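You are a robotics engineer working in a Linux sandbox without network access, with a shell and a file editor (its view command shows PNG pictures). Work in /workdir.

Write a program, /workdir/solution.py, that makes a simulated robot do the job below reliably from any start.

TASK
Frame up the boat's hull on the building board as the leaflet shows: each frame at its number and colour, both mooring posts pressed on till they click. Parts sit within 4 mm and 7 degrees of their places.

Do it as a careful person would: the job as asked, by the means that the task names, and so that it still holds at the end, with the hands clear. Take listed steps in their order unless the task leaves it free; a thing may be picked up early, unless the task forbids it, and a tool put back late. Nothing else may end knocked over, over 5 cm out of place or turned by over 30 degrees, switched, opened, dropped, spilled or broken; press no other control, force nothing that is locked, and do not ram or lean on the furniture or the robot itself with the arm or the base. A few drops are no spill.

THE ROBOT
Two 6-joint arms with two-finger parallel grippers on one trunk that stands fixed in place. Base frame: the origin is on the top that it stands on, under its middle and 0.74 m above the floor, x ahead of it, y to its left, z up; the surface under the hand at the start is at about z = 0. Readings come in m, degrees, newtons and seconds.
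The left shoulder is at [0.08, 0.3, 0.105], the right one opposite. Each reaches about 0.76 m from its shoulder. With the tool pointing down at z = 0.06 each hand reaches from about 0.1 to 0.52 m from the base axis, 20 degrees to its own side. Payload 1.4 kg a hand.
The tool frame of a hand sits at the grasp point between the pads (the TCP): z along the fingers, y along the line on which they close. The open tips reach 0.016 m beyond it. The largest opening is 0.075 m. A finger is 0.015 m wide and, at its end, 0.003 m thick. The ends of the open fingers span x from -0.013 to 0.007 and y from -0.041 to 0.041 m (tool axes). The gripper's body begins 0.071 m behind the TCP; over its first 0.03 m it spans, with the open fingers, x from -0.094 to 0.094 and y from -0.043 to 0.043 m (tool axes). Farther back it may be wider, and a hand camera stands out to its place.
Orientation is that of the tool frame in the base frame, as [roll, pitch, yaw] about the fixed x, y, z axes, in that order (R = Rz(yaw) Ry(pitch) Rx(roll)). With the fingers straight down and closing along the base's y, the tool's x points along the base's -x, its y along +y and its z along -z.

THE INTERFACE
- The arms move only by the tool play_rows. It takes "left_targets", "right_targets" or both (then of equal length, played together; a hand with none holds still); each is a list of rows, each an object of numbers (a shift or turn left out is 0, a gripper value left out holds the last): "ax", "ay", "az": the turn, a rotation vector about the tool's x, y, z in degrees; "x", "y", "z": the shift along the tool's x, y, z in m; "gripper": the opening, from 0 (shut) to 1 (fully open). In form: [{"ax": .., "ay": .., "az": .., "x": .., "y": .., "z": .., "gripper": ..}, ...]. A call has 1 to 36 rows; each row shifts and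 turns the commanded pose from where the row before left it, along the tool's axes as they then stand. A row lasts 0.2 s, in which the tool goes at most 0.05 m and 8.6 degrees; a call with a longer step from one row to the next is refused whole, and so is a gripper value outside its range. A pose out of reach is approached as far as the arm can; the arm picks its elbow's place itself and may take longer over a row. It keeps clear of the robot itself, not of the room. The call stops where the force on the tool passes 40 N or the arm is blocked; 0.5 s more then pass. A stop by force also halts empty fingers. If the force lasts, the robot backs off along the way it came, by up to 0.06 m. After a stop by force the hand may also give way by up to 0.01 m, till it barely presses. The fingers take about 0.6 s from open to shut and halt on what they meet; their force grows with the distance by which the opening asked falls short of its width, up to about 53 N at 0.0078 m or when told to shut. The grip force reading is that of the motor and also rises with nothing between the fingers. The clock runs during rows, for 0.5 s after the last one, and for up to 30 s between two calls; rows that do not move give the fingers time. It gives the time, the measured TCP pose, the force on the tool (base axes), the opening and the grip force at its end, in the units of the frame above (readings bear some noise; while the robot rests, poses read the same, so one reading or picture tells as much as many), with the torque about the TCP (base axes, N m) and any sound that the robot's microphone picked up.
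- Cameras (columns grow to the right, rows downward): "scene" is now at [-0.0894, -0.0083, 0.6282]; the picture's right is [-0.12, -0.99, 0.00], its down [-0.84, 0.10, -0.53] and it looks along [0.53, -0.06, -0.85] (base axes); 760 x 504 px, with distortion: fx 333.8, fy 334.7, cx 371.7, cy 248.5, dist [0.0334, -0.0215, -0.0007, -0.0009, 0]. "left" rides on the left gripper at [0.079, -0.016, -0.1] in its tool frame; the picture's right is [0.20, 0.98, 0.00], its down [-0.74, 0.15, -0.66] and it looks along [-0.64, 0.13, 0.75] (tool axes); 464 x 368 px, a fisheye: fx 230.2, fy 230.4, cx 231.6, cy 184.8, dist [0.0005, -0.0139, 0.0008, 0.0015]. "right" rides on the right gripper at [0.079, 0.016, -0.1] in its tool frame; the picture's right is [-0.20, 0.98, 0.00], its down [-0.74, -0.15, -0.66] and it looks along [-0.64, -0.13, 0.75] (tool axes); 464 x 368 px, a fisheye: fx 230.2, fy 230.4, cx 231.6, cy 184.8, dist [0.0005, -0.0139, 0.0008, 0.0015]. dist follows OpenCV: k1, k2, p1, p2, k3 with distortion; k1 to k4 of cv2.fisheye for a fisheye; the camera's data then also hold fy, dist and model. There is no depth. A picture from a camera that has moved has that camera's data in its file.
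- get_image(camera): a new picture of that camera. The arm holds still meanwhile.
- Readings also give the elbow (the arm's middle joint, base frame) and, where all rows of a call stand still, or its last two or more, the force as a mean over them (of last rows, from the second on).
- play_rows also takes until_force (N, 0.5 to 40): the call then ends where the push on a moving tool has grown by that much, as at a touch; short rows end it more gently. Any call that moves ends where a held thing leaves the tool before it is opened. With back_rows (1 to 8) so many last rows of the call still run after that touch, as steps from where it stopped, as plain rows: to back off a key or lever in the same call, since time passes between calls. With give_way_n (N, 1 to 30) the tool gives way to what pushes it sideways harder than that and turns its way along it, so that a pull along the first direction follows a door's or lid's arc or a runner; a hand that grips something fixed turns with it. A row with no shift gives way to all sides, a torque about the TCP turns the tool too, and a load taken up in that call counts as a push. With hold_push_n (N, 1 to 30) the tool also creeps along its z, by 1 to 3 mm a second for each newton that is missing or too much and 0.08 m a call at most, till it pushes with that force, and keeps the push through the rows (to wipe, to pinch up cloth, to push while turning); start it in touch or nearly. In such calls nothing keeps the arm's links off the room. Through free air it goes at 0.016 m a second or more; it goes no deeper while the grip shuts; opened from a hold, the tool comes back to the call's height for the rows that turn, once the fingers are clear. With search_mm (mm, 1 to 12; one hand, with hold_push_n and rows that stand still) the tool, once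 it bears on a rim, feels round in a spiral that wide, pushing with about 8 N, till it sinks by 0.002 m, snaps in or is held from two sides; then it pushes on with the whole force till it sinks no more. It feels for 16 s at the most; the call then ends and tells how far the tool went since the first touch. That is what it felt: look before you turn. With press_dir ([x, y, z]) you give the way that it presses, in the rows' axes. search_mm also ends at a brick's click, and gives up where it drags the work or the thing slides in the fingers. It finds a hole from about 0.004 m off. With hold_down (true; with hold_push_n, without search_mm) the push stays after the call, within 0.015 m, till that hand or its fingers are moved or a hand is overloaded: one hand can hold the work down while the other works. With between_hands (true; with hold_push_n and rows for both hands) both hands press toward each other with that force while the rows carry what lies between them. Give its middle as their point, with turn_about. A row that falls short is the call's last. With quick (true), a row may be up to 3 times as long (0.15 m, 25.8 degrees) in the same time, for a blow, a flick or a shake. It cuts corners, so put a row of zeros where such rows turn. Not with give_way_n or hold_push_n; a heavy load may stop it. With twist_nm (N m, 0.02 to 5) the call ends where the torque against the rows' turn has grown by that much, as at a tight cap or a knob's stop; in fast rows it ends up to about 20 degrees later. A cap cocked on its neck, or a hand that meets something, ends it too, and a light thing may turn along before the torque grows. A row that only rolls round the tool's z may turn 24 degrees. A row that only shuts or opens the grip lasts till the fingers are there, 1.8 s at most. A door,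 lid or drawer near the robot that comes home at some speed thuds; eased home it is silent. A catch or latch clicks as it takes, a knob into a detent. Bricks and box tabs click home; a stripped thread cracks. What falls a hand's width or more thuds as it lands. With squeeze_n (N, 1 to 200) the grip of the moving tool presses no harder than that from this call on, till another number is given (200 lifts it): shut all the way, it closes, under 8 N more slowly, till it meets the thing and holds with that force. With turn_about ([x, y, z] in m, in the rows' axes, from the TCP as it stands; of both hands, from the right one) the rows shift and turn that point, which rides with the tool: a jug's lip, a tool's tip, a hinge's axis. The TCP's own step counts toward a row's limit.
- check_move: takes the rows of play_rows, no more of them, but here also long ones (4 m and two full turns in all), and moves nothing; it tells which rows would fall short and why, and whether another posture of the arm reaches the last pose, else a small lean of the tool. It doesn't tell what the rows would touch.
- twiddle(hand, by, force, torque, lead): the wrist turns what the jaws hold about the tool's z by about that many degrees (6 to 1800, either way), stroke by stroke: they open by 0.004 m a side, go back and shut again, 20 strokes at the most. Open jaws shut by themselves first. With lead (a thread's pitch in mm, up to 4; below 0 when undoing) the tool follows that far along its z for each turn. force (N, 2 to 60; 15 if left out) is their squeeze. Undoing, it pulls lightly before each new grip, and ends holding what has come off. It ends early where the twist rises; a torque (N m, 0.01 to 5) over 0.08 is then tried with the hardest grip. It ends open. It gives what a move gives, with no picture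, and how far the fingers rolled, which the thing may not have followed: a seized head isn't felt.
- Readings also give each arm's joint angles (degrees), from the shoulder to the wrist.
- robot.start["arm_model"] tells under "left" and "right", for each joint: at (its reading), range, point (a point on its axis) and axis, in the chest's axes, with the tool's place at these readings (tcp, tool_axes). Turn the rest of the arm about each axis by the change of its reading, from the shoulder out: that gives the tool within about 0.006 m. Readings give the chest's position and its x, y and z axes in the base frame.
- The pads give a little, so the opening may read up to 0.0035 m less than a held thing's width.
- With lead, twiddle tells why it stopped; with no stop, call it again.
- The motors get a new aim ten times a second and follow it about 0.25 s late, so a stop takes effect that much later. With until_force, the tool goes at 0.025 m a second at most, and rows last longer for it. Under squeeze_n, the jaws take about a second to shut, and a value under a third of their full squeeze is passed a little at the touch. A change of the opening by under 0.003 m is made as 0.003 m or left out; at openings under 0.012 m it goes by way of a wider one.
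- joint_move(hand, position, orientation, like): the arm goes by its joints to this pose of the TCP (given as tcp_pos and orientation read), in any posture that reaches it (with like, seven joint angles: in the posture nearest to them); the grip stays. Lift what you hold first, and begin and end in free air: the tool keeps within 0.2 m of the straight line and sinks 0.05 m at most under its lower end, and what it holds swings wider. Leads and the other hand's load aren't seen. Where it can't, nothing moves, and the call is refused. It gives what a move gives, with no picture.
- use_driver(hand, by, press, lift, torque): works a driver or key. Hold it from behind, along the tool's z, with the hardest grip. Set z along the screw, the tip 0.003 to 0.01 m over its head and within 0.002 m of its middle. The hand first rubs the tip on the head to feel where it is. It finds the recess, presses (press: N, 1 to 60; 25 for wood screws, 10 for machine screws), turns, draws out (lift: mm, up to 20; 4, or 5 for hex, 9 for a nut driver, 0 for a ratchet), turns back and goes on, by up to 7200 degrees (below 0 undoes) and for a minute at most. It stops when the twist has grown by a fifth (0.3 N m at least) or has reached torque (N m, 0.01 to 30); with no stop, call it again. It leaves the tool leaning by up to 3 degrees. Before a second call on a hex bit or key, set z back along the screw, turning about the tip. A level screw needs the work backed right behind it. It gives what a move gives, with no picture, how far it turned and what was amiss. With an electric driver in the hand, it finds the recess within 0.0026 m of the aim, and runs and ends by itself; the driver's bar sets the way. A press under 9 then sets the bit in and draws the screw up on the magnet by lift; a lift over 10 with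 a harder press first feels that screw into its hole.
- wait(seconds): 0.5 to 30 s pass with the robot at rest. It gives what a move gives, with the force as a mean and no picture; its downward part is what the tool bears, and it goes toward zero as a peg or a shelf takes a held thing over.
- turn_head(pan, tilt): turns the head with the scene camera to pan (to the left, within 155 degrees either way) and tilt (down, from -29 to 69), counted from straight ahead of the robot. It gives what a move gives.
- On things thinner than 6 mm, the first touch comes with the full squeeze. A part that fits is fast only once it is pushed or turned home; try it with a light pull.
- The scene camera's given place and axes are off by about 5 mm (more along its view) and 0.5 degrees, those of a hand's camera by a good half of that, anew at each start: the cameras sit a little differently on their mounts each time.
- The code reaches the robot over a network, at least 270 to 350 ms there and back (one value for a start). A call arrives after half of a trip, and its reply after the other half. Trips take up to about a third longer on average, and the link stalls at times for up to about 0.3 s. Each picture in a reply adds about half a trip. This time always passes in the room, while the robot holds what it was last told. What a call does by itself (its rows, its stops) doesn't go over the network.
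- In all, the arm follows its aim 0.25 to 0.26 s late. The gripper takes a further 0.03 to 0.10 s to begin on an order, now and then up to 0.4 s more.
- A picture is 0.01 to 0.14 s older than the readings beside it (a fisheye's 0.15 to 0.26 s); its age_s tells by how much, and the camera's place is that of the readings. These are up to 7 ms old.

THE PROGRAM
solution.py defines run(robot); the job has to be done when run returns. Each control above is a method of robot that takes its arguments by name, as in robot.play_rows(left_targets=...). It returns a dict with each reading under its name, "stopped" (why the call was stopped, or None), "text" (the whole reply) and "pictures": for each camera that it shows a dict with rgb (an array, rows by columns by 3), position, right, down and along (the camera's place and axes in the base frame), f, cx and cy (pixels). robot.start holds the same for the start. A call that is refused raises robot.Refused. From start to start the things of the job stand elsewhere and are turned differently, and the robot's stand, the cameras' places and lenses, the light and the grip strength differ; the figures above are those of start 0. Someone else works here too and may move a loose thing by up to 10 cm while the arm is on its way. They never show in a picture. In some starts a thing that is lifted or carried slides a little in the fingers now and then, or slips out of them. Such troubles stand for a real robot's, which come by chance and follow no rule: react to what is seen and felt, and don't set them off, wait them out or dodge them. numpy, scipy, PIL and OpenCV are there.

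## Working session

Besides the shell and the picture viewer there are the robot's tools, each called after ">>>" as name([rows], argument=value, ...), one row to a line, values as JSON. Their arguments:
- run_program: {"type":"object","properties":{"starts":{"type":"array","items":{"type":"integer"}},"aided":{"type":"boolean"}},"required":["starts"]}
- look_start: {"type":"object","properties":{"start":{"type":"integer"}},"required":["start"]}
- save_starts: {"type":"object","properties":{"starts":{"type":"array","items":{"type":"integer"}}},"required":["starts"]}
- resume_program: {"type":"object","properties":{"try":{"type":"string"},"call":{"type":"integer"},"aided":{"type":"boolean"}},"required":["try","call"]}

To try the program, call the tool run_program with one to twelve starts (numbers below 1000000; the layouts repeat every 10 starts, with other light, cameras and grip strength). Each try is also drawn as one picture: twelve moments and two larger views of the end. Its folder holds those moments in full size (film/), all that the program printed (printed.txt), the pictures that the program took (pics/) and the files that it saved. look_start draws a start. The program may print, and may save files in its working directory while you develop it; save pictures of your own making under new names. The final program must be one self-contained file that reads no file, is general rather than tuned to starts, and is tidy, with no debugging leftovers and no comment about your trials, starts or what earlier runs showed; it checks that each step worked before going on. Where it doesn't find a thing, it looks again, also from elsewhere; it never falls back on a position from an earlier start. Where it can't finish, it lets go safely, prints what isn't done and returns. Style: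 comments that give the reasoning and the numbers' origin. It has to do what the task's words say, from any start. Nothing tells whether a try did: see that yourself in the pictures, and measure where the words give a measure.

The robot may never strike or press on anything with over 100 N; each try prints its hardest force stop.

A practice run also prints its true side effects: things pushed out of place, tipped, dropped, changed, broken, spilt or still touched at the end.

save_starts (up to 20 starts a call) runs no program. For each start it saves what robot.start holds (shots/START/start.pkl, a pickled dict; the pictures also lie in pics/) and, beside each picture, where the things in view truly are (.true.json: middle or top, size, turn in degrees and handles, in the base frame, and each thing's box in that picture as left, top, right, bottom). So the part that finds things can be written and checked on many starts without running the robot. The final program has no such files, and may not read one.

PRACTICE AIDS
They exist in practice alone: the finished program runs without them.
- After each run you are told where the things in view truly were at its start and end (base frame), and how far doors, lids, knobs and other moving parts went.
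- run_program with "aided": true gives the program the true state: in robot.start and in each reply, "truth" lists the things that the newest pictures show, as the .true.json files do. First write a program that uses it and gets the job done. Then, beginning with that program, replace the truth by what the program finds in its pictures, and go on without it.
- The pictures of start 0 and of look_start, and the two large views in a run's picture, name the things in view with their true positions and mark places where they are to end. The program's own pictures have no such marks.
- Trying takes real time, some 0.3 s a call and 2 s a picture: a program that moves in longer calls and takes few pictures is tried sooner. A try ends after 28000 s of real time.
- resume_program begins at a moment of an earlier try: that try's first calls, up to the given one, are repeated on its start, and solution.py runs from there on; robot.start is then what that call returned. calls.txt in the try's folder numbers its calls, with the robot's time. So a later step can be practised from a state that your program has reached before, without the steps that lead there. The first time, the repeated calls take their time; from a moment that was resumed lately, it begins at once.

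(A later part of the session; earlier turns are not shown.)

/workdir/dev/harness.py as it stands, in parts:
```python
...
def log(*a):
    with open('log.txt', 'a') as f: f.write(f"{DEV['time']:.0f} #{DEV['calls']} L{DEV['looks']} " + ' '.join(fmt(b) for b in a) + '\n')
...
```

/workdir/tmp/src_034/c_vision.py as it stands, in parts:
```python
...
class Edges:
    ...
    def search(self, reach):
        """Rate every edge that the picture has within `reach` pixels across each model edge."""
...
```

```bash
cd /workdir && cat src/c_vision.py src/b_shape.py
```

```text
# ---------------------------------------------------------------- seeing
# Every thing is a small 3D model.  Its pose is found by laying the model's edges
# on the picture's edges, which is good to a fraction of a pixel.

class Node:
    """A frame whose pose (in its parent, or the room) is known only roughly."""

    def __init__(self, local, doubt=None, parent=None, shape=None):
        self.parent, self.shape, self.doubt = parent, shape, None
        self.expect(local, doubt)

    def expect(self, local, doubt=None):
        """`doubt` is a covariance, or the six standard deviations of a step."""
        self.local, self.prior = local.copy(), local.copy()
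        if doubt is not None:
            self.doubt = np.diag(np.square(doubt)) if np.ndim(doubt) == 1 else doubt

    def surprise(self):
        step = step_of(inv(self.prior) @ self.local)
        return step @ np.linalg.solve(self.doubt, step)

    def world(self):
        return self.local if self.parent is None else self.parent.world() @ self.local

    def chain(self):
        return [self] + ([] if self.parent is None else self.parent.chain())


class View:
    """A picture with its lens, taken from the frame `node` (x right, y down, z along) past the `fingers`."""

    def __init__(self, picture, node, fingers=()):
        self.node, self.fingers = node, list(fingers)
        self.rgb = np.asarray(picture["rgb"], np.float32)
        self.focal = np.array([picture["f"], picture.get("fy", picture["f"])], float)
        self.centre = np.array([picture["cx"], picture["cy"]], float)
        self.dist = np.array(picture.get("dist", np.zeros(5)), float)
        self.fisheye = picture.get("model") == "fisheye"
        self.smooth = cv2.GaussianBlur(self.rgb, (0, 0), 0.6)
        self.size = np.array(self.rgb.shape[1::-1])

    def lens(self, points):
        """Pixels of points given in the camera's frame."""
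        k = self.dist
        if self.fisheye:
            radius = np.hypot(points[..., 0], points[..., 1]) + 1e-9
            angle = np.arctan2(radius, points[..., 2])
            s = np.minimum(angle, 1.6) ** 2
            scale = angle * (1 + s * (k[0] + s * (k[1] + s * (k[2] + s * k[3])))) / radius
            return points[..., :2] * scale[..., None] * self.focal + self.centre
        depth = np.maximum(points[..., 2], 1e-3)
        x, y = points[..., 0] / depth, points[..., 1] / depth
        s = np.minimum(x * x + y * y, 2.5)
        scale = 1 + s * (k[0] + s * (k[1] + s * k[4]))
        flat = np.stack([x * scale + 2 * k[2] * x * y + k[3] * (s + 2 * x * x),
                         y * scale + 2 * k[3] * x * y + k[2] * (s + 2 * y * y)], -1)
        return flat * self.focal + self.centre

    def project(self, points):
        return self.lens(apply(inv(self.node.world()), points))

    def rays(self, pixels):
        """Unit directions in the room of the given pixels (the lens undone by iteration)."""
        wanted = (np.asarray(pixels, float) - self.centre) / self.focal
        flat = wanted.copy()
        for _ in range(5):
            radius = np.linalg.norm(flat, axis=-1, keepdims=True) + 1e-9
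            angle = radius if self.fisheye else np.arctan(radius)
            local = np.concatenate([flat * np.sin(angle) / radius, np.cos(angle)], -1)
            flat += wanted - (self.lens(local) - self.centre) / self.focal
        return local @ self.node.world()[:3, :3].T

    def on_level(self, pixels, height):
        rays, eye = self.rays(pixels), self.node.world()[:3, 3]
        return eye + rays * ((height - eye[2]) / np.minimum(rays[..., 2:], -1e-3))

    def inside(self, pixels, rim=4):
        good = ((pixels > rim) & (pixels < self.size - 1 - rim)).all(-1)
        if self.fisheye:  # the image circle ends at 60 degrees
            good &= np.linalg.norm((pixels - self.centre) / self.focal, axis=-1) < 1.04 - rim / 230
        return good

    def sample(self, pixels, image=None):
        grid = pixels.astype(np.float32)
        return cv2.remap(self.smooth if image is None else image, grid[..., 0], grid[..., 1],
                         cv2.INTER_CUBIC, borderMode=cv2.BORDER_REPLICATE)


def cast(eye, rays, bodies):
    """What each ray meets first: its distance, the paint and the solid's identity."""
    depth = np.where(rays[:, 2] < 0, (eye[2] + 0.5) / np.maximum(-rays[:, 2], 1e-6), 1e6)
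    paint = np.full(len(rays), TABLE)
    owner = np.zeros(len(rays), np.int64)
    for body in bodies:
        back = inv(body.world())
        start, way = apply(back, eye), rays @ back[:3, :3].T
        way = np.where(np.abs(way) < 1e-9, 1e-9, way)
        near, far = body.shape.bounds(start, way)
        some = np.nonzero((near < far) & (far > 0) & (near < depth))[0]
        if not len(some):
            continue
        for index, solid in enumerate(body.shape.solids):
            hit = solid.hit(start, way[some])
            first = hit < depth[some]
            depth[some[first]] = hit[first]
            paint[some[first]] = solid.paint_at(start + way[some[first]] * hit[first, None], back[:3, 2])
            owner[some[first]] = id(body) + index
    return depth, paint, owner


def colour_match(one, other, paint_one, paint_other):
    """How well (0 to 1) the colours on an edge's two sides suit the paints expected there.

    Ratios of colours do not depend on the camera's cast, and hue ratios not on shade."""
    seen = np.log(one + 10) - np.log(other + 10)
    wanted = (PAINT_LOG[paint_one] - PAINT_LOG[paint_other])[:, None]
    seen_light, wanted_light = seen.mean(-1), wanted.mean(-1)
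    seen_hue, wanted_hue = seen - seen_light[..., None], wanted - wanted_light[..., None]
    size = np.linalg.norm(wanted_hue, axis=-1)
    shade = np.abs(seen_light - wanted_light)  # shaded faces also look warmer
    hue_error = np.linalg.norm(seen_hue - wanted_hue, axis=-1) / (0.12 + 0.5 * size + 0.15 * shade)
    light_error = shade / np.where(size > 0, 0.65 + 0.1 * np.abs(wanted_light), 1.0)
    return np.exp(-0.5 * (hue_error ** 2 + light_error ** 2))


class Edges:
    """The model edges that one view should show, and the picture's edges near each."""

    def __init__(self, view, targets, bodies, reach, spacing=3.0):
        self.view, self.targets = view, targets
        eye, bodies = view.node.world()[:3, 3], bodies + view.fingers
        columns = [self.outline(index, body, eye, spacing) for index, body in enumerate(targets)]
        which, local, place, pixel, normal, owner, outer = map(np.concatenate, zip(*columns))
        distance = np.linalg.norm(place - eye, axis=1)
        keep = np.nonzero(cast(eye, unit(place - eye), bodies)[0] > distance - 0.2)[0]
        beside = [cast(eye, view.rays(pixel[keep] + side * 1.8 * normal[keep]), bodies) for side in (1, -1)]
        own = [hit[2] == owner[keep] for hit in beside]
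        # An edge counts where its solid shows beside it and nothing nearer crowds it.
        crowded = [~mine & (hit[0] < distance[keep] - 12) for mine, hit in zip(own, beside)]
        good = np.where(outer[keep], own[0] != own[1], own[0] & own[1]) & ~crowded[0] & ~crowded[1]
        keep = keep[good]
        self.which, self.local = which[keep], local[keep]
        self.pixel, self.normal = pixel[keep], normal[keep]
        self.paints = [hit[1][good] for hit in beside]
        self.search(reach)

    def outline(self, index, body, eye, spacing):
        shape, frame, view = body.shape, body.world(), self.view
        sight = apply(inv(frame), eye) - shape.points
        front = (shape.faces * sight[:, None]).sum(-1) > 0
        outer = front[:, 0] != front[:, 1]
        some = np.nonzero(outer | (front[:, 0] & shape.sharp))[0]
        place = apply(frame, shape.points[some])
        pixel = view.project(place)
        along = view.project(apply(frame, shape.points[some] + shape.along[some] * 0.1)) - pixel
        # Thin the points out to about one for every few pixels of edge.
        covered = np.cumsum(np.minimum(np.linalg.norm(along, axis=1) * 10 * shape.pitch[some] / spacing, 1))
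        good = view.inside(pixel) & (np.diff(np.floor(covered), prepend=0) > 0)
        some, along = some[good], unit(along[good])
        probe = place[good] + shape.faces[some].sum(1) @ frame[:3, :3].T * 0.03
        return (np.full(len(some), index), shape.points[some], probe, pixel[good],
                along[:, ::-1] * [1, -1], id(body) + shape.solid[some], outer[some])

    def search(self, reach):
        """Rate every edge that the picture has within `reach` pixels across each model edge."""
        self.offsets = np.arange(-reach - 2, reach + 2.01, 0.5)
        self.place = self.quality = np.zeros((len(self.pixel), 1))
        if not len(self.pixel) or not reach:
            return
        line = self.pixel[:, None] + self.offsets[:, None] * self.normal[:, None]
        along = self.normal[:, None, ::-1] * [1, -1]
        colour = np.maximum(sum(self.view.sample(line + k * along) for k in (-1, 0, 1)) / 3, 0)
        slope = np.linalg.norm(colour[:, 2:] - colour[:, :-2], axis=-1)
        before, middle, after = slope[:, 2:-4], slope[:, 3:-3], slope[:, 4:-2]
        peak = (middle >= before) & (middle > after) & self.view.inside(line[:, 4:-4], 3)
        fine = 0.25 * (after - before) / np.maximum(2 * middle - before - after, 1e-6)
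        match = colour_match(colour[:, 8:], colour[:, :-8], *self.paints)
        contrast = middle / (np.linalg.norm(colour[:, 4:-4], axis=-1) * 0.05 + 3)
        quality = peak * match * contrast ** 2 / (1 + contrast ** 2)
        quality[self.paints[0] == self.paints[1]] *= 0.6  # grain and shade look like such edges
        best = np.argsort(-quality, axis=1)[:, :2 + int(reach) // 2]
        self.place = np.take_along_axis(self.offsets[4:-4] + np.clip(fine, -0.3, 0.3), best, 1)
        self.quality = np.take_along_axis(quality, best, 1)

    def linearise(self, free):
        """How far each model edge has moved across itself, and its slope by each free step."""
        place = np.zeros_like(self.local)
        for index, body in enumerate(self.targets):
            place[self.which == index] = apply(body.world(), self.local[self.which == index])
        pixel = self.view.project(place)
        slope = np.stack([((self.view.project(place + 0.01 * axis) - pixel) * self.normal).sum(1) * 100
                          for axis in np.eye(3)], 1)
        jacobian = np.zeros((len(place), 6 * len(free)))
        for k, node in enumerate(free):
            sign = np.array([node in body.chain() for body in self.targets], float)
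            sign = sign[self.which] - (node in self.view.node.chain())
            frame = node.world()
            twist = np.cross(place - frame[:3, 3], slope) * DEG
            jacobian[:, 6 * k:6 * k + 6] = np.hstack([slope @ frame[:3, :3], twist @ frame[:3, :3]]) * sign[:, None]
        return ((pixel - self.pixel) * self.normal).sum(1), jacobian

    def agreement(self, moved, width):
        return self.quality * np.exp(-0.5 * ((self.place - moved[..., None]) / width) ** 2)


EDGE_NOISE = 1.2  # px; more than a single point's scatter, since neighbours err alike


def settle(sets, free, widths):
    """Gauss-Newton steps with each point drawn to the edges near it; returns the information."""
    stiffness = block_diag(*[np.linalg.inv(node.doubt) for node in free])
    for width in widths:
        information = stiffness.copy()
        pull = -stiffness @ np.concatenate([step_of(inv(node.prior) @ node.local) for node in free])
        for edges in sets:
            moved, jacobian = edges.linearise(free)
            share = edges.agreement(moved, width)
            share *= edges.quality.clip(0, 0.5) * 2 / (share.sum(1, keepdims=True) + 0.08)
            scaled = jacobian / max(EDGE_NOISE, width) ** 2
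            information += scaled.T @ (jacobian * share.sum(1)[:, None])
            pull += scaled.T @ (share * (edges.place - moved[:, None])).sum(1)
        for node, step in zip(free, np.linalg.solve(information, pull).reshape(-1, 6)):
            node.local = node.local @ pose(*step)
    return information


def merit(sets, free, width=1.0):
    """The edges' agreement with the picture, less the price of leaving the expected poses."""
    total = sum(edges.agreement(edges.linearise([])[0], width).max(1).sum() for edges in sets)
    return total - sum(node.surprise() for node in free)


def fit(views, targets, bodies, free, reach=None, tries=3):
    """Move the `free` nodes till the `targets` lie on the pictures; `bodies` may hide them."""
    root = block_diag(*[np.linalg.cholesky(node.doubt) for node in free])
    if reach is None:  # as far as the doubts let most of the edges stray
        strays = np.vstack([Edges(view, targets, bodies, 0, 8.0).linearise(free)[1] @ root for view in views])
        reach = int(np.clip(2.5 * np.percentile([0, *np.linalg.norm(strays, axis=1)], 85), 5, 32))
    sets = [Edges(view, targets, bodies, reach, 4.0) for view in views]
    # Draw poses from the doubts and start from the best, lest a wrong edge catch the model.
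    draws = np.random.default_rng(0).normal(size=(1500, len(root))) * np.linspace(0, 1.5, 1500)[:, None]
    score = -0.5 * (draws ** 2).sum(1)
    draws = draws @ root.T
    for edges in sets:
        table = np.stack([edges.agreement(np.full(len(edges.pixel), at), 1 + reach / 8).max(1)
                          for at in edges.offsets], 1)
        column = (edges.linearise(free)[1] @ draws.T - edges.offsets[0]) * 2 + 0.5
        score += np.take_along_axis(table, column.astype(int).clip(0, table.shape[1] - 1), 1).sum(0)
    start, results = [node.local for node in free], []
    for index in [0, *np.argsort(-score)[:tries]]:
        for node, local, step in zip(free, start, draws[index].reshape(-1, 6)):
            node.local = local @ pose(*step)
        settle(sets, free, [1 + reach / 5, 1 + reach / 8, 2, 1.5, 1.2])
        results.append((merit(sets, free), [node.local for node in free]))
    for node, local in zip(free, max(results, key=lambda result: result[0])[1]):
        node.local = local
    if reach > 15:  # after so long a way, other edges are in sight
        return fit(views, targets, bodies, free, 10, tries)
    for near, widths in ((5, [2, 1.5, 1.2]), (3, [1.2, 0.9, 0.8, 0.8])):
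        sets = [Edges(view, targets, bodies, near) for view in views]
        information = settle(sets, free, widths)
    return Fit(sets, free, information)


class Fit:
    """The outcome of a fit: how well each target is borne out, and how sure each pose is."""

    def __init__(self, sets, free, information):
        self.sets, self.free = sets, free
        self.covariance = np.linalg.inv(information)
        self.which = np.concatenate([edges.which for edges in sets])
        self.agreed = np.concatenate([edges.agreement(edges.linearise([])[0], 1.0).max(1) for edges in sets])
        self.telling = np.concatenate([edges.paints[0] != edges.paints[1] for edges in sets])

    def support(self, *bodies):
        """Share of the bodies' edges between two paints that the picture shows, and their number."""
        mine = np.isin(self.which, [self.sets[0].targets.index(body) for body in bodies]) & self.telling
        return float((self.agreed[mine] > 0.15).sum() / max(mine.sum(), 1)), int(mine.sum())

    def spread(self, node):
        k = 6 * self.free.index(node)
        return self.covariance[k:k + 6, k:k + 6]


# ---------------------------------------------------------------- shapes

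# Typical colours in the pictures, with white made neutral.  Only their ratios are used.
PAINTS = dict(table=(82, 98, 76), white=(215, 215, 215), wood=(125, 93, 55), deck=(204, 187, 142),
              cedar=(125, 70, 44), char=(88, 50, 29), ply=(140, 113, 68), brass=(115, 88, 26), hand=(35, 32, 32), lead=(65, 60, 57),
              copper=(105, 55, 24), navy=(29, 52, 108), red=(165, 28, 26), yellow=(205, 180, 35),
              green=(50, 120, 42), blue=(35, 75, 160), pink=(210, 135, 160), orange=(205, 108, 28),
              purple=(98, 40, 132), black=(30, 27, 28))
PAINT_INDEX = {name: index for index, name in enumerate(PAINTS)}
TABLE, PLY, LIT_PLY = (PAINT_INDEX[name] for name in ("table", "ply", "deck"))
PAINT_LOG = np.log(np.array(list(PAINTS.values())) + 10.0)


def slab(start, way, low, high):
    """Distances at which rays enter and leave a box."""
    one, other = (low - start) / way, (high - start) / way
    return np.minimum(one, other).max(1), np.maximum(one, other).min(1)


def box_distance(points, low, high):
    return np.linalg.norm(np.maximum(low - points, points - high).clip(0), axis=-1)


class Solid:
    """An outline drawn out from `low` to `high` along one axis (0, 1, 2 for x, y, z).

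    `rim` is the paint of its walls, where they differ, as the charred edges of plywood do."""

    def __init__(self, outline, axis, low, high, paint, rim=None):
        self.outline, self.axis = np.array(outline, float), axis
        self.paint, self.rim = PAINT_INDEX[paint], PAINT_INDEX[rim or paint]
        self.plane = [k for k in range(3) if k != axis]
        self.sides = np.roll(self.outline, -1, 0) - self.outline
        self.low, self.high = self.lift(self.outline.min(0), low), self.lift(self.outline.max(0), high)
        self.is_box = len(self.outline) == 4 and not self.sides.prod(1).any()

    def lift(self, flat, level):
        return np.insert(np.asarray(flat, float), self.axis, level, -1)

    def hit(self, start, way):
        near, far = slab(start, way, self.low, self.high)
        result = np.where((near < far) & (near > 0), near, np.inf)
        some = np.nonzero(np.isfinite(result))[0]
        if self.is_box or not len(some):
            return result
        flat, corner = way[some][:, self.plane], self.outline - start[self.plane]
        cross = flat[:, :1] * self.sides[:, 1] - flat[:, 1:] * self.sides[:, 0] + 1e-15
        at = (corner[:, 0] * self.sides[:, 1] - corner[:, 1] * self.sides[:, 0]) / cross
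        part = (corner[:, 0] * flat[:, 1:] - corner[:, 1] * flat[:, :1]) / cross
        ahead = (part >= 0) & (part < 1) & (at > near[some, None] - 1e-6)
        wall = np.where(ahead & (at < far[some, None]), at, np.inf).min(1)
        result[some] = np.where(ahead.sum(1) % 2 == 1, near[some], wall)
        return result

    def paint_at(self, points, up):
        """Plywood that faces up to the light is as pale as a deck."""
        inward = np.minimum(points - self.low, self.high - points)[:, self.axis]
        return np.where(inward > 1e-3, self.rim, LIT_PLY if self.paint == PLY and abs(up[self.axis]) > 0.6 else self.paint)

    def distance(self, points):
        flat, level = points[:, self.plane], points[:, self.axis]
        beyond = np.maximum(self.low[self.axis] - level, level - self.high[self.axis])
        offset = flat[:, None] - self.outline
        share = ((offset * self.sides).sum(-1) / (self.sides ** 2).sum(-1)).clip(0, 1)
        aside = np.linalg.norm(offset - share[..., None] * self.sides, axis=-1).min(1)
        level_with = (offset[..., 1] >= 0) != (offset[..., 1] >= self.sides[:, 1])
        ahead = (offset[..., 1] * self.sides[:, 0] - offset[..., 0] * self.sides[:, 1]) * self.sides[:, 1] > 0
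        aside[(level_with & ahead).sum(1) % 2 == 1] *= -1
        return np.hypot(aside.clip(0), beyond.clip(0)) + np.maximum(aside, beyond).clip(None, 0)

    def edges(self):
        """Each edge's ends, the normals of its two faces, and whether it is a real corner."""
        area = (self.outline[:, 0] * self.sides[:, 1] - self.outline[:, 1] * self.sides[:, 0]).sum()
        walls = self.lift(unit(self.sides[:, ::-1] * [1, -1]) * np.sign(area), 0)
        lid, low, high = np.eye(3)[self.axis], self.low[self.axis], self.high[self.axis]
        for k, (corner, side) in enumerate(zip(self.outline, self.sides)):
            yield self.lift(corner, low), self.lift(corner + side, low), (walls[k], -lid), True
            yield self.lift(corner, high), self.lift(corner + side, high), (walls[k], lid), True
            yield self.lift(corner, low), self.lift(corner, high), (walls[k], walls[k - 1]), walls[k] @ walls[k - 1] < 0.8


class Shape:
    """Solids, with points every millimetre or so along their edges."""

    def __init__(self, solids):
        self.solids = solids
        self.low = np.min([solid.low for solid in solids], 0)
        self.high = np.max([solid.high for solid in solids], 0)
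        self.corners = np.stack(np.meshgrid(*zip(self.low, self.high)), -1).reshape(8, 3)
        rows = []
        for index, solid in enumerate(solids):
            for one, other, faces, sharp in solid.edges():
                length = norm(other - one)
                count = int(length / 1.2)
                rows += [(one + (other - one) * (k + 0.5) / count, (other - one) / length, length / count,
                          faces, sharp, index) for k in range(count)]
        self.points, self.along, self.pitch, self.faces, self.sharp, self.solid = map(np.array, zip(*rows))

    def bounds(self, start, way):
        return slab(start, way, self.low, self.high)

    def distance(self, points, limits):
        """Distance of each point from the shape, where that is under its limit."""
        result = limits.copy()
        near = np.nonzero(box_distance(points, self.low, self.high) <= limits.clip(0))[0]
        for solid in self.solids if len(near) else []:
            some = near[box_distance(points[near], solid.low, solid.high) <= result[near].clip(0)]
            result[some] = np.minimum(result[some], solid.distance(points[some]))
        return result


def box(xs, ys, zs, paint):
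    (x0, x1), (y0, y1) = sorted(xs), sorted(ys)
    return Solid([(x0, y0), (x1, y0), (x1, y1), (x0, y1)], 2, min(zs), max(zs), paint)


def rod(x, radius, low, high, paint):
    angles = np.arange(16) * np.pi / 8
    return Solid(np.stack([x + radius * np.cos(angles), radius * np.sin(angles)], 1), 2, low, high, paint)


def mirrored(half, axis):
    """A whole outline from its half, mirrored in the given coordinate."""
    flip = np.array([-1, 1] if axis == 0 else [1, -1])
    return list(half) + [tuple(flip * point) for point in np.array(half, float)[::-1] if point[axis]]
```

```bash
cd /workdir && sed -n 345,372p src/i_job.py; cat src/d_parts.py; cat dev/harness.py dev/hook_drop.py dev/jb.py mk.sh mkfinal.sh ev2.sh
```

```text
            self.watch(arm)
            at = place + (self.unrocked(part, seat) - place).clip(-4, 4) * [0.8, 0.8, 0.6] * np.append(play > 0, True)
            log("  peck", part.error(seat) - np.append(place, [0, seat.tilt, 0]), self.unrocked(part, seat) - place)
        return at

    def unrocked(self, part, seat):
        """The part's offset from where the seat would be, were the boat not rocked by the touch."""
        if seat.bearer is not self.keel:
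            return part.error(seat)[:3]
        resting = self.keel.world() @ pose(ax=self.heel - turn_of(self.keel.local)[0])
        return part.error(Seat(None, resting @ seat.local, 0))[:3]

    def lower(self, arm, part, seat, hunches):
        """Take the part down through its gates; where it catches, lift it and try a little aside."""
        at, index = part.error(seat)[:3], 0
        for _ in range(10):
            gate = seat.gates[index]
            place = gate.hover(seat.tilt) + hunches[index].best()
            if gate.play.any():
                stroke = min(seat.gates[index - 1].height - 4 - place[2], 10) if index else 10
                at = self.line_up(arm, part, seat, at, place, gate.play, stroke)
                if self.askew(part, seat) > 2.5:
                    return False
            tried = self.unrocked(part, seat)
            if gate.draw:
                passed, at = self.draw_on(arm, part, seat, at, place, gate, hunches[index])
            else:
                way = np.linspace(place, np.append(place[:2], gate.height - 5 - max(gate.level(part.error(seat)) - part.error(seat)[2], 0)), 5)
# ---------------------------------------------------------------- the kit
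# All sizes were measured by fitting these outlines to close pictures of the parts.
# In the boat's frame x points to the bow, y away from the robot and z up.

COLOURS = ["red", "yellow", "green", "blue", "pink", "orange", "purple", "black"]  # frames 1 to 8
LEVELS = (2, 8, 17, 29, 44, 60)  # heights at which the frames have these half-widths:
SECTIONS = [(19.8, 26.2, 31.2, 36.1, 38.5, 39), (26.4, 34.4, 40.1, 44.2, 46.6, 47), (33.1, 41.6, 47.2, 50.8, 52.6, 53),
            (37.0, 45.8, 51.6, 55.1, 56.7, 57), (33.6, 42.8, 48.9, 52.7, 54.6, 55), (27.6, 36.0, 42.0, 46.6, 49.5, 50),
            (21.1, 26.4, 32.7, 37.6, 41.7, 43), (15.2, 19.0, 22.7, 27.3, 31.1, 33)]
STATIONS = np.arange(-140.0, 141.0, 40.0)
BOARD_TOP, KEEL_TOP, SHEER, PEG_X, NOTCH_Y = 18.0, 40.0, 66.0, 168.0, 24.0
RACK_PITCH = 46.0


def board_shape():
    solids = [box((-220, 220), (-60, 60), (2, BOARD_TOP), "white"),
              box((-203.7, -190.7), (-15, 15), (BOARD_TOP, 60), "wood"),
              box((181, 195.6), (-15, 15), (BOARD_TOP, 27), "red")]
    for x, colour in zip(STATIONS, COLOURS):
        solids += [box((x - 8, x + 8), (-40.8, -28.7), (17, BOARD_TOP + 0.1), colour),
                   box((x - 8, x + 8), (-60.1, -59), (4.5, 15.5), colour)]
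    return Shape(solids + [box(xs, (side * 3.7, side * 16.8), (BOARD_TOP, 40), "wood")
                           for xs in ((-176, -156), (148, 168)) for side in (1, -1)])


def keel_shape():
    def tab(x):
        return [(x - 9, SHEER), (x - 9, 70), (x + 9, 70), (x + 9, SHEER)]

    outline = [(-190, 0), (-190, SHEER), *tab(-PEG_X), (-152, SHEER), (-152, KEEL_TOP)]
    for x in STATIONS:
        outline += [(x - 3.5, KEEL_TOP), (x - 2.3, 38), (x - 2.3, 20), (x + 2.3, 20), (x + 2.3, 38), (x + 3.5, KEEL_TOP)]
    outline += [(152, KEEL_TOP), (152, SHEER), *tab(PEG_X), (207, SHEER), (203, 48.5), (194.2, 28), (180, 10), (180, 0)]
    return Shape([Solid(outline, 1, -3, 3, "ply", "char")] + [rod(x, 2.75, 70, 81.5, "wood") for x in (-PEG_X, PEG_X)])


def stand_shape():
    solids = [box((-130, 130), (-90, 19.5), (0, 8), "wood")]
    for end in (1, -1):
        solids.append(box((end * 115, end * 127.6), (-89.9, -23), (8, 18), "wood"))
        solids += [box((end * 112, end * 127.6), (side * 3.7, side * 13.4), (8, 21.6), "wood") for side in (1, -1)]
    return Shape(solids)


def frame_shape(index):
    """A frame lies across the boat, so its outline is in y and z."""
    half = [(3.3, 14), (3.3, 0), (SECTIONS[index][0] / 2, 0), *zip(SECTIONS[index], LEVELS)]
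    if 0 < index < 7:
        half += [(NOTCH_Y + 4.9, 60), (NOTCH_Y + 4.9, 50), (NOTCH_Y - 4.9, 50), (NOTCH_Y - 4.9, 60)]
    return Shape([Solid(mirrored(half, 0), 0, -2, 2, "ply", "char"), box((-2.1, 2.1), (-11, 11), (47, 60.1), COLOURS[index])])


def rack_shape():
    """The origin is under the first slot; the others follow along x."""
    rails = [box((k * RACK_PITCH + side * 2.5, k * RACK_PITCH + side * 8.3), (-30, 30), (10, 20.5), "wood")
             for k in range(4) for side in (1, -1)]
    return Shape([box((-16, 154), (-45, 45), (0, 10), "wood")] + rails)


def bed_shape(paint):
    height = 24 if paint == "lead" else 26
    solids = [Solid(mirrored([(3.5, 12), (3.5, 0), (18, 0), (18, height)], 0), 0, -16.5, 16.5, paint)]
    if paint == "copper":
        solids += [box((-16.5, 16.5), (side * 11.3, side * 18), (height, 32), paint) for side in (1, -1)]
    if paint == "navy":
        solids += [box((side * 12, side * 16.5), (-18, 18), (height, 31), paint) for side in (1, -1)]
    return Shape(solids)


def deck_shape(end):
    """The foredeck (end 1) or afterdeck (-1), with the origin under its slot."""
    half = ([(-72.5, 45), (-42, 39), (-15, 30.5), (12, 19.7), (30, 10.6), (43, 1.6)] if end > 0 else
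            [(72.5, 49), (30, 41.3), (6, 36.3), (-12, 29), (-22, 19.7), (-26, 10.4)])
    return Shape([Solid(mirrored(half, 1), 2, 0, 4, "deck", "char"),
                  box((-end * 31, -end * 58.6), (-13, 13), (4, 16), "cedar"),
                  box((-9.2, 9.2), (-3.3, 3.3), (3.5, 4.05), "lead")])


def stringer_shape():
    """The origin is where it lies in the outermost notch at the end that is held."""
    return Shape([box((-237, 37), (-4, 4), (0, 10), "cedar")])


def post_shape():
    return Shape([rod(0, 7.9, 0, 12.1, "brass"), rod(0, 5, 12.1, 18.7, "brass"), rod(0, 9.05, 18.7, 21.25, "brass")])




# ================= development harness (not part of the final program)
import pickle, glob, os, sys, time, traceback, io
np.set_printoptions(precision=1, suppress=True, linewidth=220)
DEV = dict(calls=0, time=0.0, looks=0, tape=[], robot=None)
def fmt(a):
    if isinstance(a, tuple): return '(' + ','.join(fmt(b) for b in a) + ')'
    if isinstance(a, float): return f'{a:.2f}'
    if isinstance(a, np.ndarray) and a.ndim == 1 and a.dtype.kind == 'f': return '[' + ' '.join(f'{x:.1f}' if abs(a).max() > 1 else f'{x:.2f}' for x in a) + ']'
    return str(a)
def log(*a):
    with open('log.txt', 'a') as f: f.write(f"{DEV['time']:.0f} #{DEV['calls']} L{DEV['looks']} " + ' '.join(fmt(b) for b in a) + '\n')
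class Tap:
    def __init__(self, robot):
        DEV['robot'] = robot; self.start = robot.start; self.Refused = robot.Refused
    def __reduce__(self): return (str, ('tap',))
    def __getattr__(self, name):
        def call(**kw):
            r = getattr(DEV['robot'], name)(**kw); DEV['calls'] += 1; DEV['time'] = r.get('time') or DEV['time']
            with open('tape.pkl', 'ab') as f: pickle.dump((name, kw, dict(r)), f)
            extra = [l for l in r['text'].split('\n') if not l.startswith(('left_', 'right_', 'chest', 'head', 'time')) and 'joints allow' not in l and 'mean force' not in l and l.strip()] if name != 'get_image' else []
            if extra: log('  TEXT', extra)
            if name == 'get_image' and r.get('truth'): DEV['truth'] = r['truth']
            return r
        return call
class Pk(pickle.Pickler):
    def persistent_id(self, o):
        if isinstance(o, type) and globals().get(o.__name__) is o and o.__module__ == Job.__module__: return o.__name__
class Un(pickle.Unpickler):
    def persistent_load(self, n): return globals()[n]
def ckname(r): return 'ck_%.1f_%s.pkl' % (r['time'], '_'.join('%d' % round(x * 1e4) for x in list(r['left_tcp_pos']) + list(r['right_tcp_pos'])))
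def checkpoint(job):
    r = DEV['robot'].play_rows(left_targets=[{}]); DEV['calls'] += 1
    with open('tape.pkl', 'ab') as f: pickle.dump(('checkpoint', {}, dict(r)), f)
    for a in job.arms: a.reply = {k: v for k, v in a.reply.items() if k != 'pictures'}
    with open(ckname(r), 'wb') as f: Pk(f).dump((job, DEV['calls'], DEV['looks']))
    log('CHECKPOINT call', DEV['calls'], 'cpu', time.process_time())
_fit = fit
def fit(views, targets, bodies, free, reach=None, tries=3):
    DEV['depth'] = DEV.get('depth', 0) + 1
    try: res = _fit(views, targets, bodies, free, reach, tries)
    finally: DEV['depth'] -= 1
    if views[0].fisheye and not DEV['depth']:
        DEV['looks'] += 1; sc = 2; e = res.sets[0]; moved = e.linearise([])[0]
        im = cv2.resize((255 * (views[0].rgb[..., ::-1] / 255) ** 0.75).astype(np.uint8), None, fx=sc, fy=sc, interpolation=cv2.INTER_CUBIC)
        for p, q in zip(e.pixel + moved[:, None] * e.normal, res.agreed):
            cv2.circle(im, tuple(np.round(((p + 0.5) * sc - 0.5) * 16).astype(int)), 14, (0, 255, 0) if q > 0.15 else (0, 0, 255), -1, cv2.LINE_AA, 4)
        cv2.putText(im, 'L%d' % DEV['looks'], (5, 25), 0, 0.8, (0, 255, 255), 2)
        os.makedirs('L', exist_ok=True); cv2.imwrite('L/%d.jpg' % DEV['looks'], im, [cv2.IMWRITE_JPEG_QUALITY, 85])
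    return res
def nearest_ck(r):
    nums = lambda n: np.array([float(x) for x in os.path.basename(n)[3:-4].split('_')])
    return min(glob.glob('/workdir/runs/*/ck_*.pkl'), key=lambda n: (np.abs(nums(n) - nums(ckname(r))) * [20, 1, 1, 1, 1, 1, 1]).sum() - 1e-9 * os.path.getmtime(n))
def run(robot):
    cv2.setNumThreads(1)
    tap = Tap(robot)
    with open('tape.pkl', 'ab') as f: pickle.dump(('start', {}, dict(robot.start)), f)
    if robot.start['time'] > 1:
        job, DEV['calls'], DEV['looks'] = Un(open(nearest_ck(robot.start), 'rb')).load()
        job.robot = tap
        for a in job.arms: a.robot = tap
        job = refresh(job); DEV['resumed'] = True
    else: job = Job(tap)
    try:
        job.build()
        job.persist(job.clear_hands, 3, lambda: True)
        print('NOT DONE', [part.name for part in job.parts if not part.done]); log('END', [part.name for part in job.parts if not part.done])
    except Exception as e:
        log('CRASH', traceback.format_exc()); print('CRASH', repr(e))
_prepare = Job.prepare
Job.prepare = lambda self, k: None if DEV.get('resumed') else _prepare(self, k)
def refresh(job):
    """Carry an old pickled job over to the present shapes, grips and seats."""
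    class Fake: start = pickle.load(open('/workdir/shots/0/start.pkl', 'rb'))
    new = Job(Fake); new.robot = job.robot
    node = {id(a): b for a, b in zip([job.board, job.stand] + job.racks + job.parts, [new.board, new.stand] + new.racks + new.parts)}
    for a, b in zip([job.board, job.stand] + job.racks, [new.board, new.stand] + new.racks): b.local, b.prior = a.local, a.prior; b.doubt = getattr(a, 'doubt', None)
    new.board.doubt = None
    seats = {id(a): b for a, b in zip(job.slots, new.slots)}
    for p, q in zip(job.parts, new.parts): seats.update({id(a): b for a, b in zip(p.homes, q.homes)})
    seat = lambda s: s and (seats.get(id(s)) or Seat(node.get(id(s.bearer)), s.local, s.rise, air=s.air))
    for p, q in zip(job.parts, new.parts):
        q.local, q.prior, q.doubt, q.done, q.fell = p.local, p.prior, p.doubt, p.done, getattr(p, 'fell', False)
        q.parent = node.get(id(p.parent), p.parent)
        q.seat, q.last_seat = seat(p.seat), seat(getattr(p, 'last_seat', p.seat))
        if p is job.last: new.last = q
    for a, b in zip(job.arms, new.arms):
        for k, v in vars(b).items():
            if not hasattr(a, k): setattr(a, k, v)
        a.held = node.get(id(a.held)); a.hand = hand_bodies(a.tool, a.opening)
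    job.arms[0].other, job.arms[1].other = job.arms[::-1]
    new.arms, new.room.gaps, new.upset, new.busy = job.arms, job.room.gaps, getattr(job, 'upset', False), getattr(job, 'busy', None)
    if getattr(job, 'errand', None): new.errand = job.errand._replace(seat=seat(job.errand.seat))
    new.room.bodies = [node.get(id(b), b) for b in job.room.bodies]
    return new
# experiment: let parts go on purpose, at a random moment after the grasp, and leave the job to recover
START = int(os.getcwd().split('start')[-1]) if 'start' in os.getcwd().split('/')[-1] else 0
DEV.update(seen=None, wait=None, dropped=[], rng=np.random.default_rng(START))
ODDS = dict(keel=0.3, frame=0.45, bed=0.4, saddle=0.4, stringer=0.5, deck=0.4, post=0.6)
_play = Arm.play
def play(self, aims, opening=None, **kw):
    if self.held and opening is None and (self.side, self.held.name) != DEV['seen'] and not self.other.held and self.held.seat is None and not DEV.get('calm'):
        name = self.held.name; DEV['seen'] = (self.side, name); DEV['wait'] = None
        if name not in DEV['dropped'] and DEV['rng'].random() < next(v for k, v in ODDS.items() if k in name):
            DEV['wait'] = int(DEV['rng'].integers(3, 17)); log('DROP', name, 'after rows', DEV['wait'])
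        DEV['dropped'].append(name)
    if not (self.held or self.other.held): DEV['seen'] = DEV['wait'] = None
    if self.held and DEV['wait'] is not None:
        if len(aims) > DEV['wait']:
            k, DEV['wait'] = DEV['wait'], None
            aims = (list(aims) + [aims[-1]] * 3)[:k + 3]; aims += aims[-1:] * 4
            robot, wide = self.robot, (self.opening + 4) / 75
            class Loose:
                def play_rows(_, **kw):
                    rows = kw[self.side + '_targets']; rows[k]['gripper'] = min(wide, 1); rows[k + 3]['gripper'] = 0
                    return robot.play_rows(**kw)
            self.robot = Loose()
            try: return _play(self, aims, opening, **kw)
            finally: self.robot = robot
        DEV['wait'] -= len(aims)
    return _play(self, aims, opening, **kw)
Arm.play = play
def build(self):
    if not self.persist(self.prepare, len(PANS), lambda: True): return
    lost = []
    for group in self.steps:
        while parts := [part for part in group if not part.done and part not in lost]:
            if not self.persist(lambda _: self.advance(parts), 8, lambda: any(part.done for part in parts)):
                lost += [self.last] if self.last in parts else parts; log('ABANDON', [p.name for p in lost])
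                if self.keel in lost: return
Job.build = build
_hunt = Job.hunt
def hunt(self, part, place):
    r = _hunt(self, part, place)
    try:
        truth = DEV.get('truth') or []; truth = truth['things'] if isinstance(truth, dict) else truth
        truth = sorted((t for t in truth if 'centre' in t and part.name.split()[-1 if part not in self.frames else 0] in t['name']), key=lambda t: norm(np.array(t['centre']) * 1000 - part.centre()))
        log('  TRUTH', r, [((np.array(t['centre']) * 1000).round(), t.get('tilt')) for t in truth][:1])
    except Exception as e: log('  TRUTH?', repr(e))
    return r
Job.hunt = hunt
# helpers: job at a checkpoint (by time), carried over to the present code
import sys,glob,os,pickle,time;sys.path.insert(0,'/workdir')
import solution as S;from solution import *
S.log=lambda *a:None
def job_at(run,t):
    d=glob.glob('/workdir/runs/*'+run)[-1]
    f=min((f for f in glob.glob(d+'/ck_*.pkl') if float(os.path.basename(f).split('_')[1])>=t-1),key=lambda f:float(os.path.basename(f).split('_')[1]))
    job=Un(open(f,'rb')).load()[0];job.robot=None
    return refresh(job)
def show(job,m):
    if not m: return None
    return f"{m.arm.side} {'air' if m.seat.air else 'home' if m.seat.gates and m.seat.bearer is not None and any(m.seat in p.homes for p in [job.last]) else 'slot' if m.seat.gates else 'stop'} p{np.arccos(-m.hold[2,2].clip(-1,1))/DEG:.0f} w{m.width:.0f} tip{apply(m.hold,[0,0,16]).round()} ${m.price:.0f} q{m.arm.joints_for(m.seat.world()@m.hold).round()}"
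#!/bin/bash
cd /workdir; (echo "import os; os.environ['OPENBLAS_NUM_THREADS']='1'"; for f in src/*.py; do cat $f; done; cat dev/harness.py "$@") > solution.py; python3 -c "import solution"
#!/bin/bash
# the clean program: the sources without development lines
cd /workdir; cat src/*.py | grep -v -E '^\s*(log|checkpoint)\(' > ${1:-solution.py}; python3 -c "import ast;ast.parse(open('${1:-solution.py}').read())"
#!/bin/bash
/workdir/ev.sh $1 $2 $3 | grep -v SLID | python3 -c "
import sys,re
seen=set();low=0
for l in sys.stdin:
    l=l.rstrip();m=re.search(r'HUNT (.*) \d ([0-9.]+) \[ ?(-?[0-9.]+) +(-?[0-9.]+)',l)
    key=(m[1],float(m[2])>.55,*((round(float(m[3])/25),round(float(m[4])/25)) if float(m[2])>.55 else ())) if m else (l.split(' ',1)[1] if '!' in l else l)
    if key in seen: continue
    if 'DROP' in l: seen=set()
    seen.add(key);print(re.sub(r'#\d+','',l).replace(' as they should','').replace('ballast ',''))
"
```

```bash
cd /workdir && cat ev.sh lg.sh dev/replay.py; for s in 60 61 64 66 68 69; do echo == $s; grep -h -E "PLAN|MISHAP|RESULT|DROP" runs/035_start$s/log.txt | awk '/PLAN/{p=$NF; if (p>14) {print; f=1; next} else f=0} f{print "     ",$0; f=0}' | cut -c1-130 | sed 's/#[0-9]* L[0-9]* //' | uniq -f1 | head -24; done
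```

```text
#!/bin/bash
# ev.sh RUN [from_s] [to_s]: events around drops and mishaps
d=$(ls -d /workdir/runs/*$1 | tail -1)
awk -v a=${2:-0} -v b=${3:-99999} '$1>=a&&$1<=b&&/^[0-9]+ #/&&/PLAN|DROP|HUNT|TRUTH|MISHAP|ABANDON|RESULT|CRASH|follow|SLID/' $d/log.txt | sed -E 's/ the / /g; s/slipped out of fingers/slip/; s/after rows //; s/array//; s/ +/ /g; s/([0-9])\.[0-9]+/\1/g' > /tmp/ev.txt
awk -v a=${2:-0} -v b=${3:-99999} '$1>=a&&$1<=b&&/^[0-9]+ #/&&/PLAN|DROP|HUNT|TRUTH|MISHAP|ABANDON|RESULT|CRASH|follow|SLID/' $d/log.txt | python3 -c "
import sys,re
prev=None;out=[]
for l in sys.stdin:
    t,c,L,r=l.rstrip().split(' ',3);r=re.sub(' +',' ',r.strip()).replace(' the ',' ').replace('slipped out of fingers','slip').replace('after rows ','')
    if r.startswith('PLAN'): r=re.sub(r' \[.*\] (\d+).*',r' \$\1',r)
    elif r.startswith('RESULT'): r='ok'
    else: r=re.sub(r'(\d\d)\.\d+',r'\1',r)
    if r==prev: continue
    prev=r
    if r=='ok' and out: out[-1]+=' ok'
    elif r.startswith('TRUTH'): out[-1]+=' T'+re.sub(r'[\[\]\(\),.]|array','',r[5:]).replace('True','').replace('False','')
    elif r.startswith('DROP'): out[-1]+=' DROP'+r.split()[-1]
    elif r.endswith('slip'): out[-1]+=' slip'
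    else: out.append(f'{t}{c}{L} '+r)
skip=False
for i,o in enumerate(out):
    plain=lambda o:' PLAN' in o and o.endswith(' ok') and 'DROP' not in o
    if plain(o) and (i==0 or plain(out[i-1])) and not ${ALL:-0}: continue
    print(re.sub(' +',' ',o).replace('PLAN ','').replace('MISHAP','!')[:130])
"
#!/bin/bash
# lg.sh RUN [maxindent] [from-regex] : compact log
d=$(ls -d /workdir/runs/*$1 | tail -1); n=${2:-4}
awk -v n=$n -v f="${3:-.}" '$0~f{on=1} on&&/^[0-9]+ #/{s=$0; sub(/^[0-9]+ #[0-9]+ L[0-9]+ /,"",s); match(s,/^ */); if (RLENGTH<=n && s!~/^CHECKP/) {if (RLENGTH==0) print; else print $3 s}}' $d/log.txt | sed 's/-0\.0\b/0/g; s/\b0\.0\b/0/g; s/  */ /g' | cut -c1-${W:-170}
# replay.py RUN CALL N : from the checkpoint at CALL, feed N taped replies to the present code (dev build in solution.py)
import sys,os,glob,pickle,shutil
sys.path.insert(0,'/workdir');import solution as S
d=glob.glob('/workdir/runs/*'+sys.argv[1])[-1];call,n=int(sys.argv[2]),int(sys.argv[3])
T=[]
with open(d+'/tape.pkl','rb') as f:
    while len(T)<call+n+2:
        try:T.append(pickle.load(f))
        except EOFError:break
while T[call][0]!='checkpoint':call-=1
os.makedirs('/workdir/runs/999_replay',exist_ok=True);os.chdir('/workdir/runs/999_replay')
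for f in glob.glob('*.*')+glob.glob('L/*'):os.remove(f)
class Done(BaseException):pass
class Fake:
    start=T[call][2];k=call
    class Refused(Exception):pass
    def __getattr__(self,name):
        def f(**kw):
            while Fake.k<len(T) and T[Fake.k][0]=='checkpoint':Fake.k+=1
            if Fake.k>=len(T):raise Done
            nm,_,r=T[Fake.k]
            if (nm=='get_image')!=(name=='get_image'):print('diverged at',Fake.k,nm,name);raise Done
            Fake.k+=1;return r
        return f
S.nearest_ck=lambda r:d+'/'+S.ckname(r)
S.checkpoint=lambda job:None
try:S.run(Fake())
except Done:pass
for f in glob.glob('*.pkl'):os.remove(f)
print(''.join(l[:200].rstrip()+'\n' for l in open('log.txt') if ' lag ' not in l))
== 60
194 PLAN frame 8 right stop 90 [-5.5 0.0 57.4] 33.85
      233 RESULT frame 8 [-0.00 -0.38 0.04 0.43 -0.00 0.00]
259 PLAN frame 8 right home 60 [5.5 0.0 57.5] 15.62
      263 MISHAP the frame 8 is not where it was seen
302 PLAN frame 8 right stop 90 [-5.5 0.0 57.4] 35.60
      344 RESULT frame 8 [-0.0 -1.7 1.7 -2.6 -0.0 -0.0]
366 PLAN frame 8 right home 60 [-5.5 -0.0 57.5] 17.91
      370 MISHAP the frame 8 is not where it was seen
406 PLAN frame 8 right home 60 [5.5 0.0 57.5] 19.82
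      442 MISHAP the fingers did not close on the frame 8 as they should
2874 PLAN second post left stop 100 [-0.7 -0.0 5.4] 17.70
      2933 RESULT second post [-0.0 -3.5 2.1 -0.4 -0.0 0.0]
2989 PLAN first post left stop 140 [-1.7 0.0 7.1] 42.96
== 61
857 PLAN frame 7 left air 90 [-3.7 11.8 30.0] 32.70
2901 PLAN servo bed right home 40 [-5.8 0.0 26.6] 18.75
      2963 RESULT servo bed [0.7 -1.2 -0.9 -0.3 0.4 -0.4]
3197 PLAN second stringer left stop 30 [-20.7 0.0 7.7] 25.32
      3241 MISHAP the fingers did not close on the second stringer as they should
== 64
683 PLAN frame 7 right air 90 [0.2 12.4 30.0] 24.88
      721 MISHAP the right arm was stopped on its way (None)
862 PLAN servo bed left stop 40 [-0.0 2.4 16.6] 32.33
      884 MISHAP the servo bed is not where it was seen
902 PLAN servo bed right stop 5 [1.2 0.0 20.6] 14.30
      914 MISHAP the servo bed is not where it was seen
980 PLAN servo bed left stop 5 [7.0 0.0 24.1] 19.63
      1004 MISHAP the servo bed is not where it was seen
1024 PLAN servo bed right stop 5 [1.2 0.0 20.6] 14.30
      1035 MISHAP the servo bed is not where it was seen
1101 PLAN servo bed left stop 10 [7.0 0.0 21.1] 17.63
      1126 MISHAP the servo bed is not where it was seen
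1146 PLAN servo bed right stop 5 [1.2 0.0 20.6] 14.30
      1157 MISHAP the servo bed is not where it was seen
1224 PLAN servo bed left home 35 [0.8 0.0 26.4] 15.56
      1248 MISHAP the servo bed is not where it was seen
1254 PLAN motor bed right stop 15 [8.0 0.0 26.9] 23.30
      1265 MISHAP the motor bed is not where it was seen
1328 PLAN motor bed right stop 15 [8.6 0.0 30.4] 31.56
      1347 MISHAP the motor bed is not where it was seen
1357 PLAN motor bed right stop 5 [7.8 0.0 29.8] 25.71
      1368 MISHAP the motor bed is not where it was seen
1432 PLAN motor bed right stop 15 [8.0 0.0 26.9] 34.26
      1453 MISHAP the motor bed is not where it was seen
== 66
315 PLAN frame 1 right air 90 [3.2 13.0 30.0] 23.97
358 PLAN frame 1 left home 20 [0.0 -13.0 46.0] 17.55
      421 RESULT frame 1 [-0.07 0.11 -0.08 -0.06 -0.15 0.77]
678 PLAN frame 3 right air 90 [3.5 12.4 30.0] 25.71
846 PLAN frame 7 right stop 90 [-4.7 13.2 30.0] 28.62
      864 MISHAP the fingers met something on the way to the frame 7
1412 PLAN second stringer left stop 10 [20.9 0.0 6.1] 31.10
      1442 MISHAP the left arm was stopped on its way (None)
4071 PLAN second post left stop 100 [-1.2 0.0 8.2] 18.08
      4129 RESULT second post [-0.00 0.35 -0.33 -0.18 0.00 -0.00]
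4248 PLAN first post left stop 110 [-1.4 0.0 8.0] 21.64
4274 PLAN first post left stop 70 [-1.4 -0.0 6.0] 23.79
      4310 RESULT first post [0.00 -0.42 0.49 -0.53 0.00 -0.00]
== 68
391 PLAN frame 5 right air 90 [3.7 11.5 30.0] 22.01
1066 PLAN first stringer right stop 10 [18.1 0.0 5.6] 24.71
      1100 MISHAP the first stringer is not where it was seen
2948 PLAN first post left stop 100 [-1.2 0.0 8.2] 24.63
      3000 RESULT first post [0.0 -0.2 -2.0 0.5 0.0 0.0]
3064 PLAN first post left home 50 [-1.0 0.0 14.2] 14.18
      3122 RESULT first post [0.06 -0.07 0.43 0.04 0.40 -0.00]
== 69
840 PLAN frame 6 left air 90 [0.0 46.5 41.4] 21.66
```

```bash
cd /workdir && python3 - <<'E'
import glob,re,collections
d=collections.defaultdict(list)
for f in glob.glob('runs/0[23]*/log.txt'):
    name=None
    for l in open(f):
        m=re.search(r'PLAN (.*) (left|right) ',l)
        if m: name=m[1].split()[0 if m[1].startswith('frame') else -1]
        m=re.search(r'closed ([0-9.]+)',l)
        if m and name: d[name].append(float(m[1]))
import numpy as np
for k,v in d.items(): print(k,len(v),np.percentile(v,[0,2,10,50,90,98,100]).round(1))
E
```

```text
keel 23 [ 5.2  5.2  5.3  5.4  5.6 24.4 39.1]
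frame 197 [ 0.   2.9  3.   3.3  3.4 59.1 64.5]
bed 48 [34.9 35.  35.  35.2 35.3 35.4 35.5]
saddle 22 [35.2 35.3 35.5 35.7 35.8 35.8 35.8]
stringer 51 [0.  6.7 6.8 7.  8.7 8.8 8.9]
foredeck 24 [24.9 24.9 26.6 26.9 27.  27.1 27.1]
afterdeck 28 [24.6 24.7 24.8 26.9 27.1 27.1 27.1]
post 64 [14.4 14.6 14.8 14.9 15.  15.1 15.2]
```

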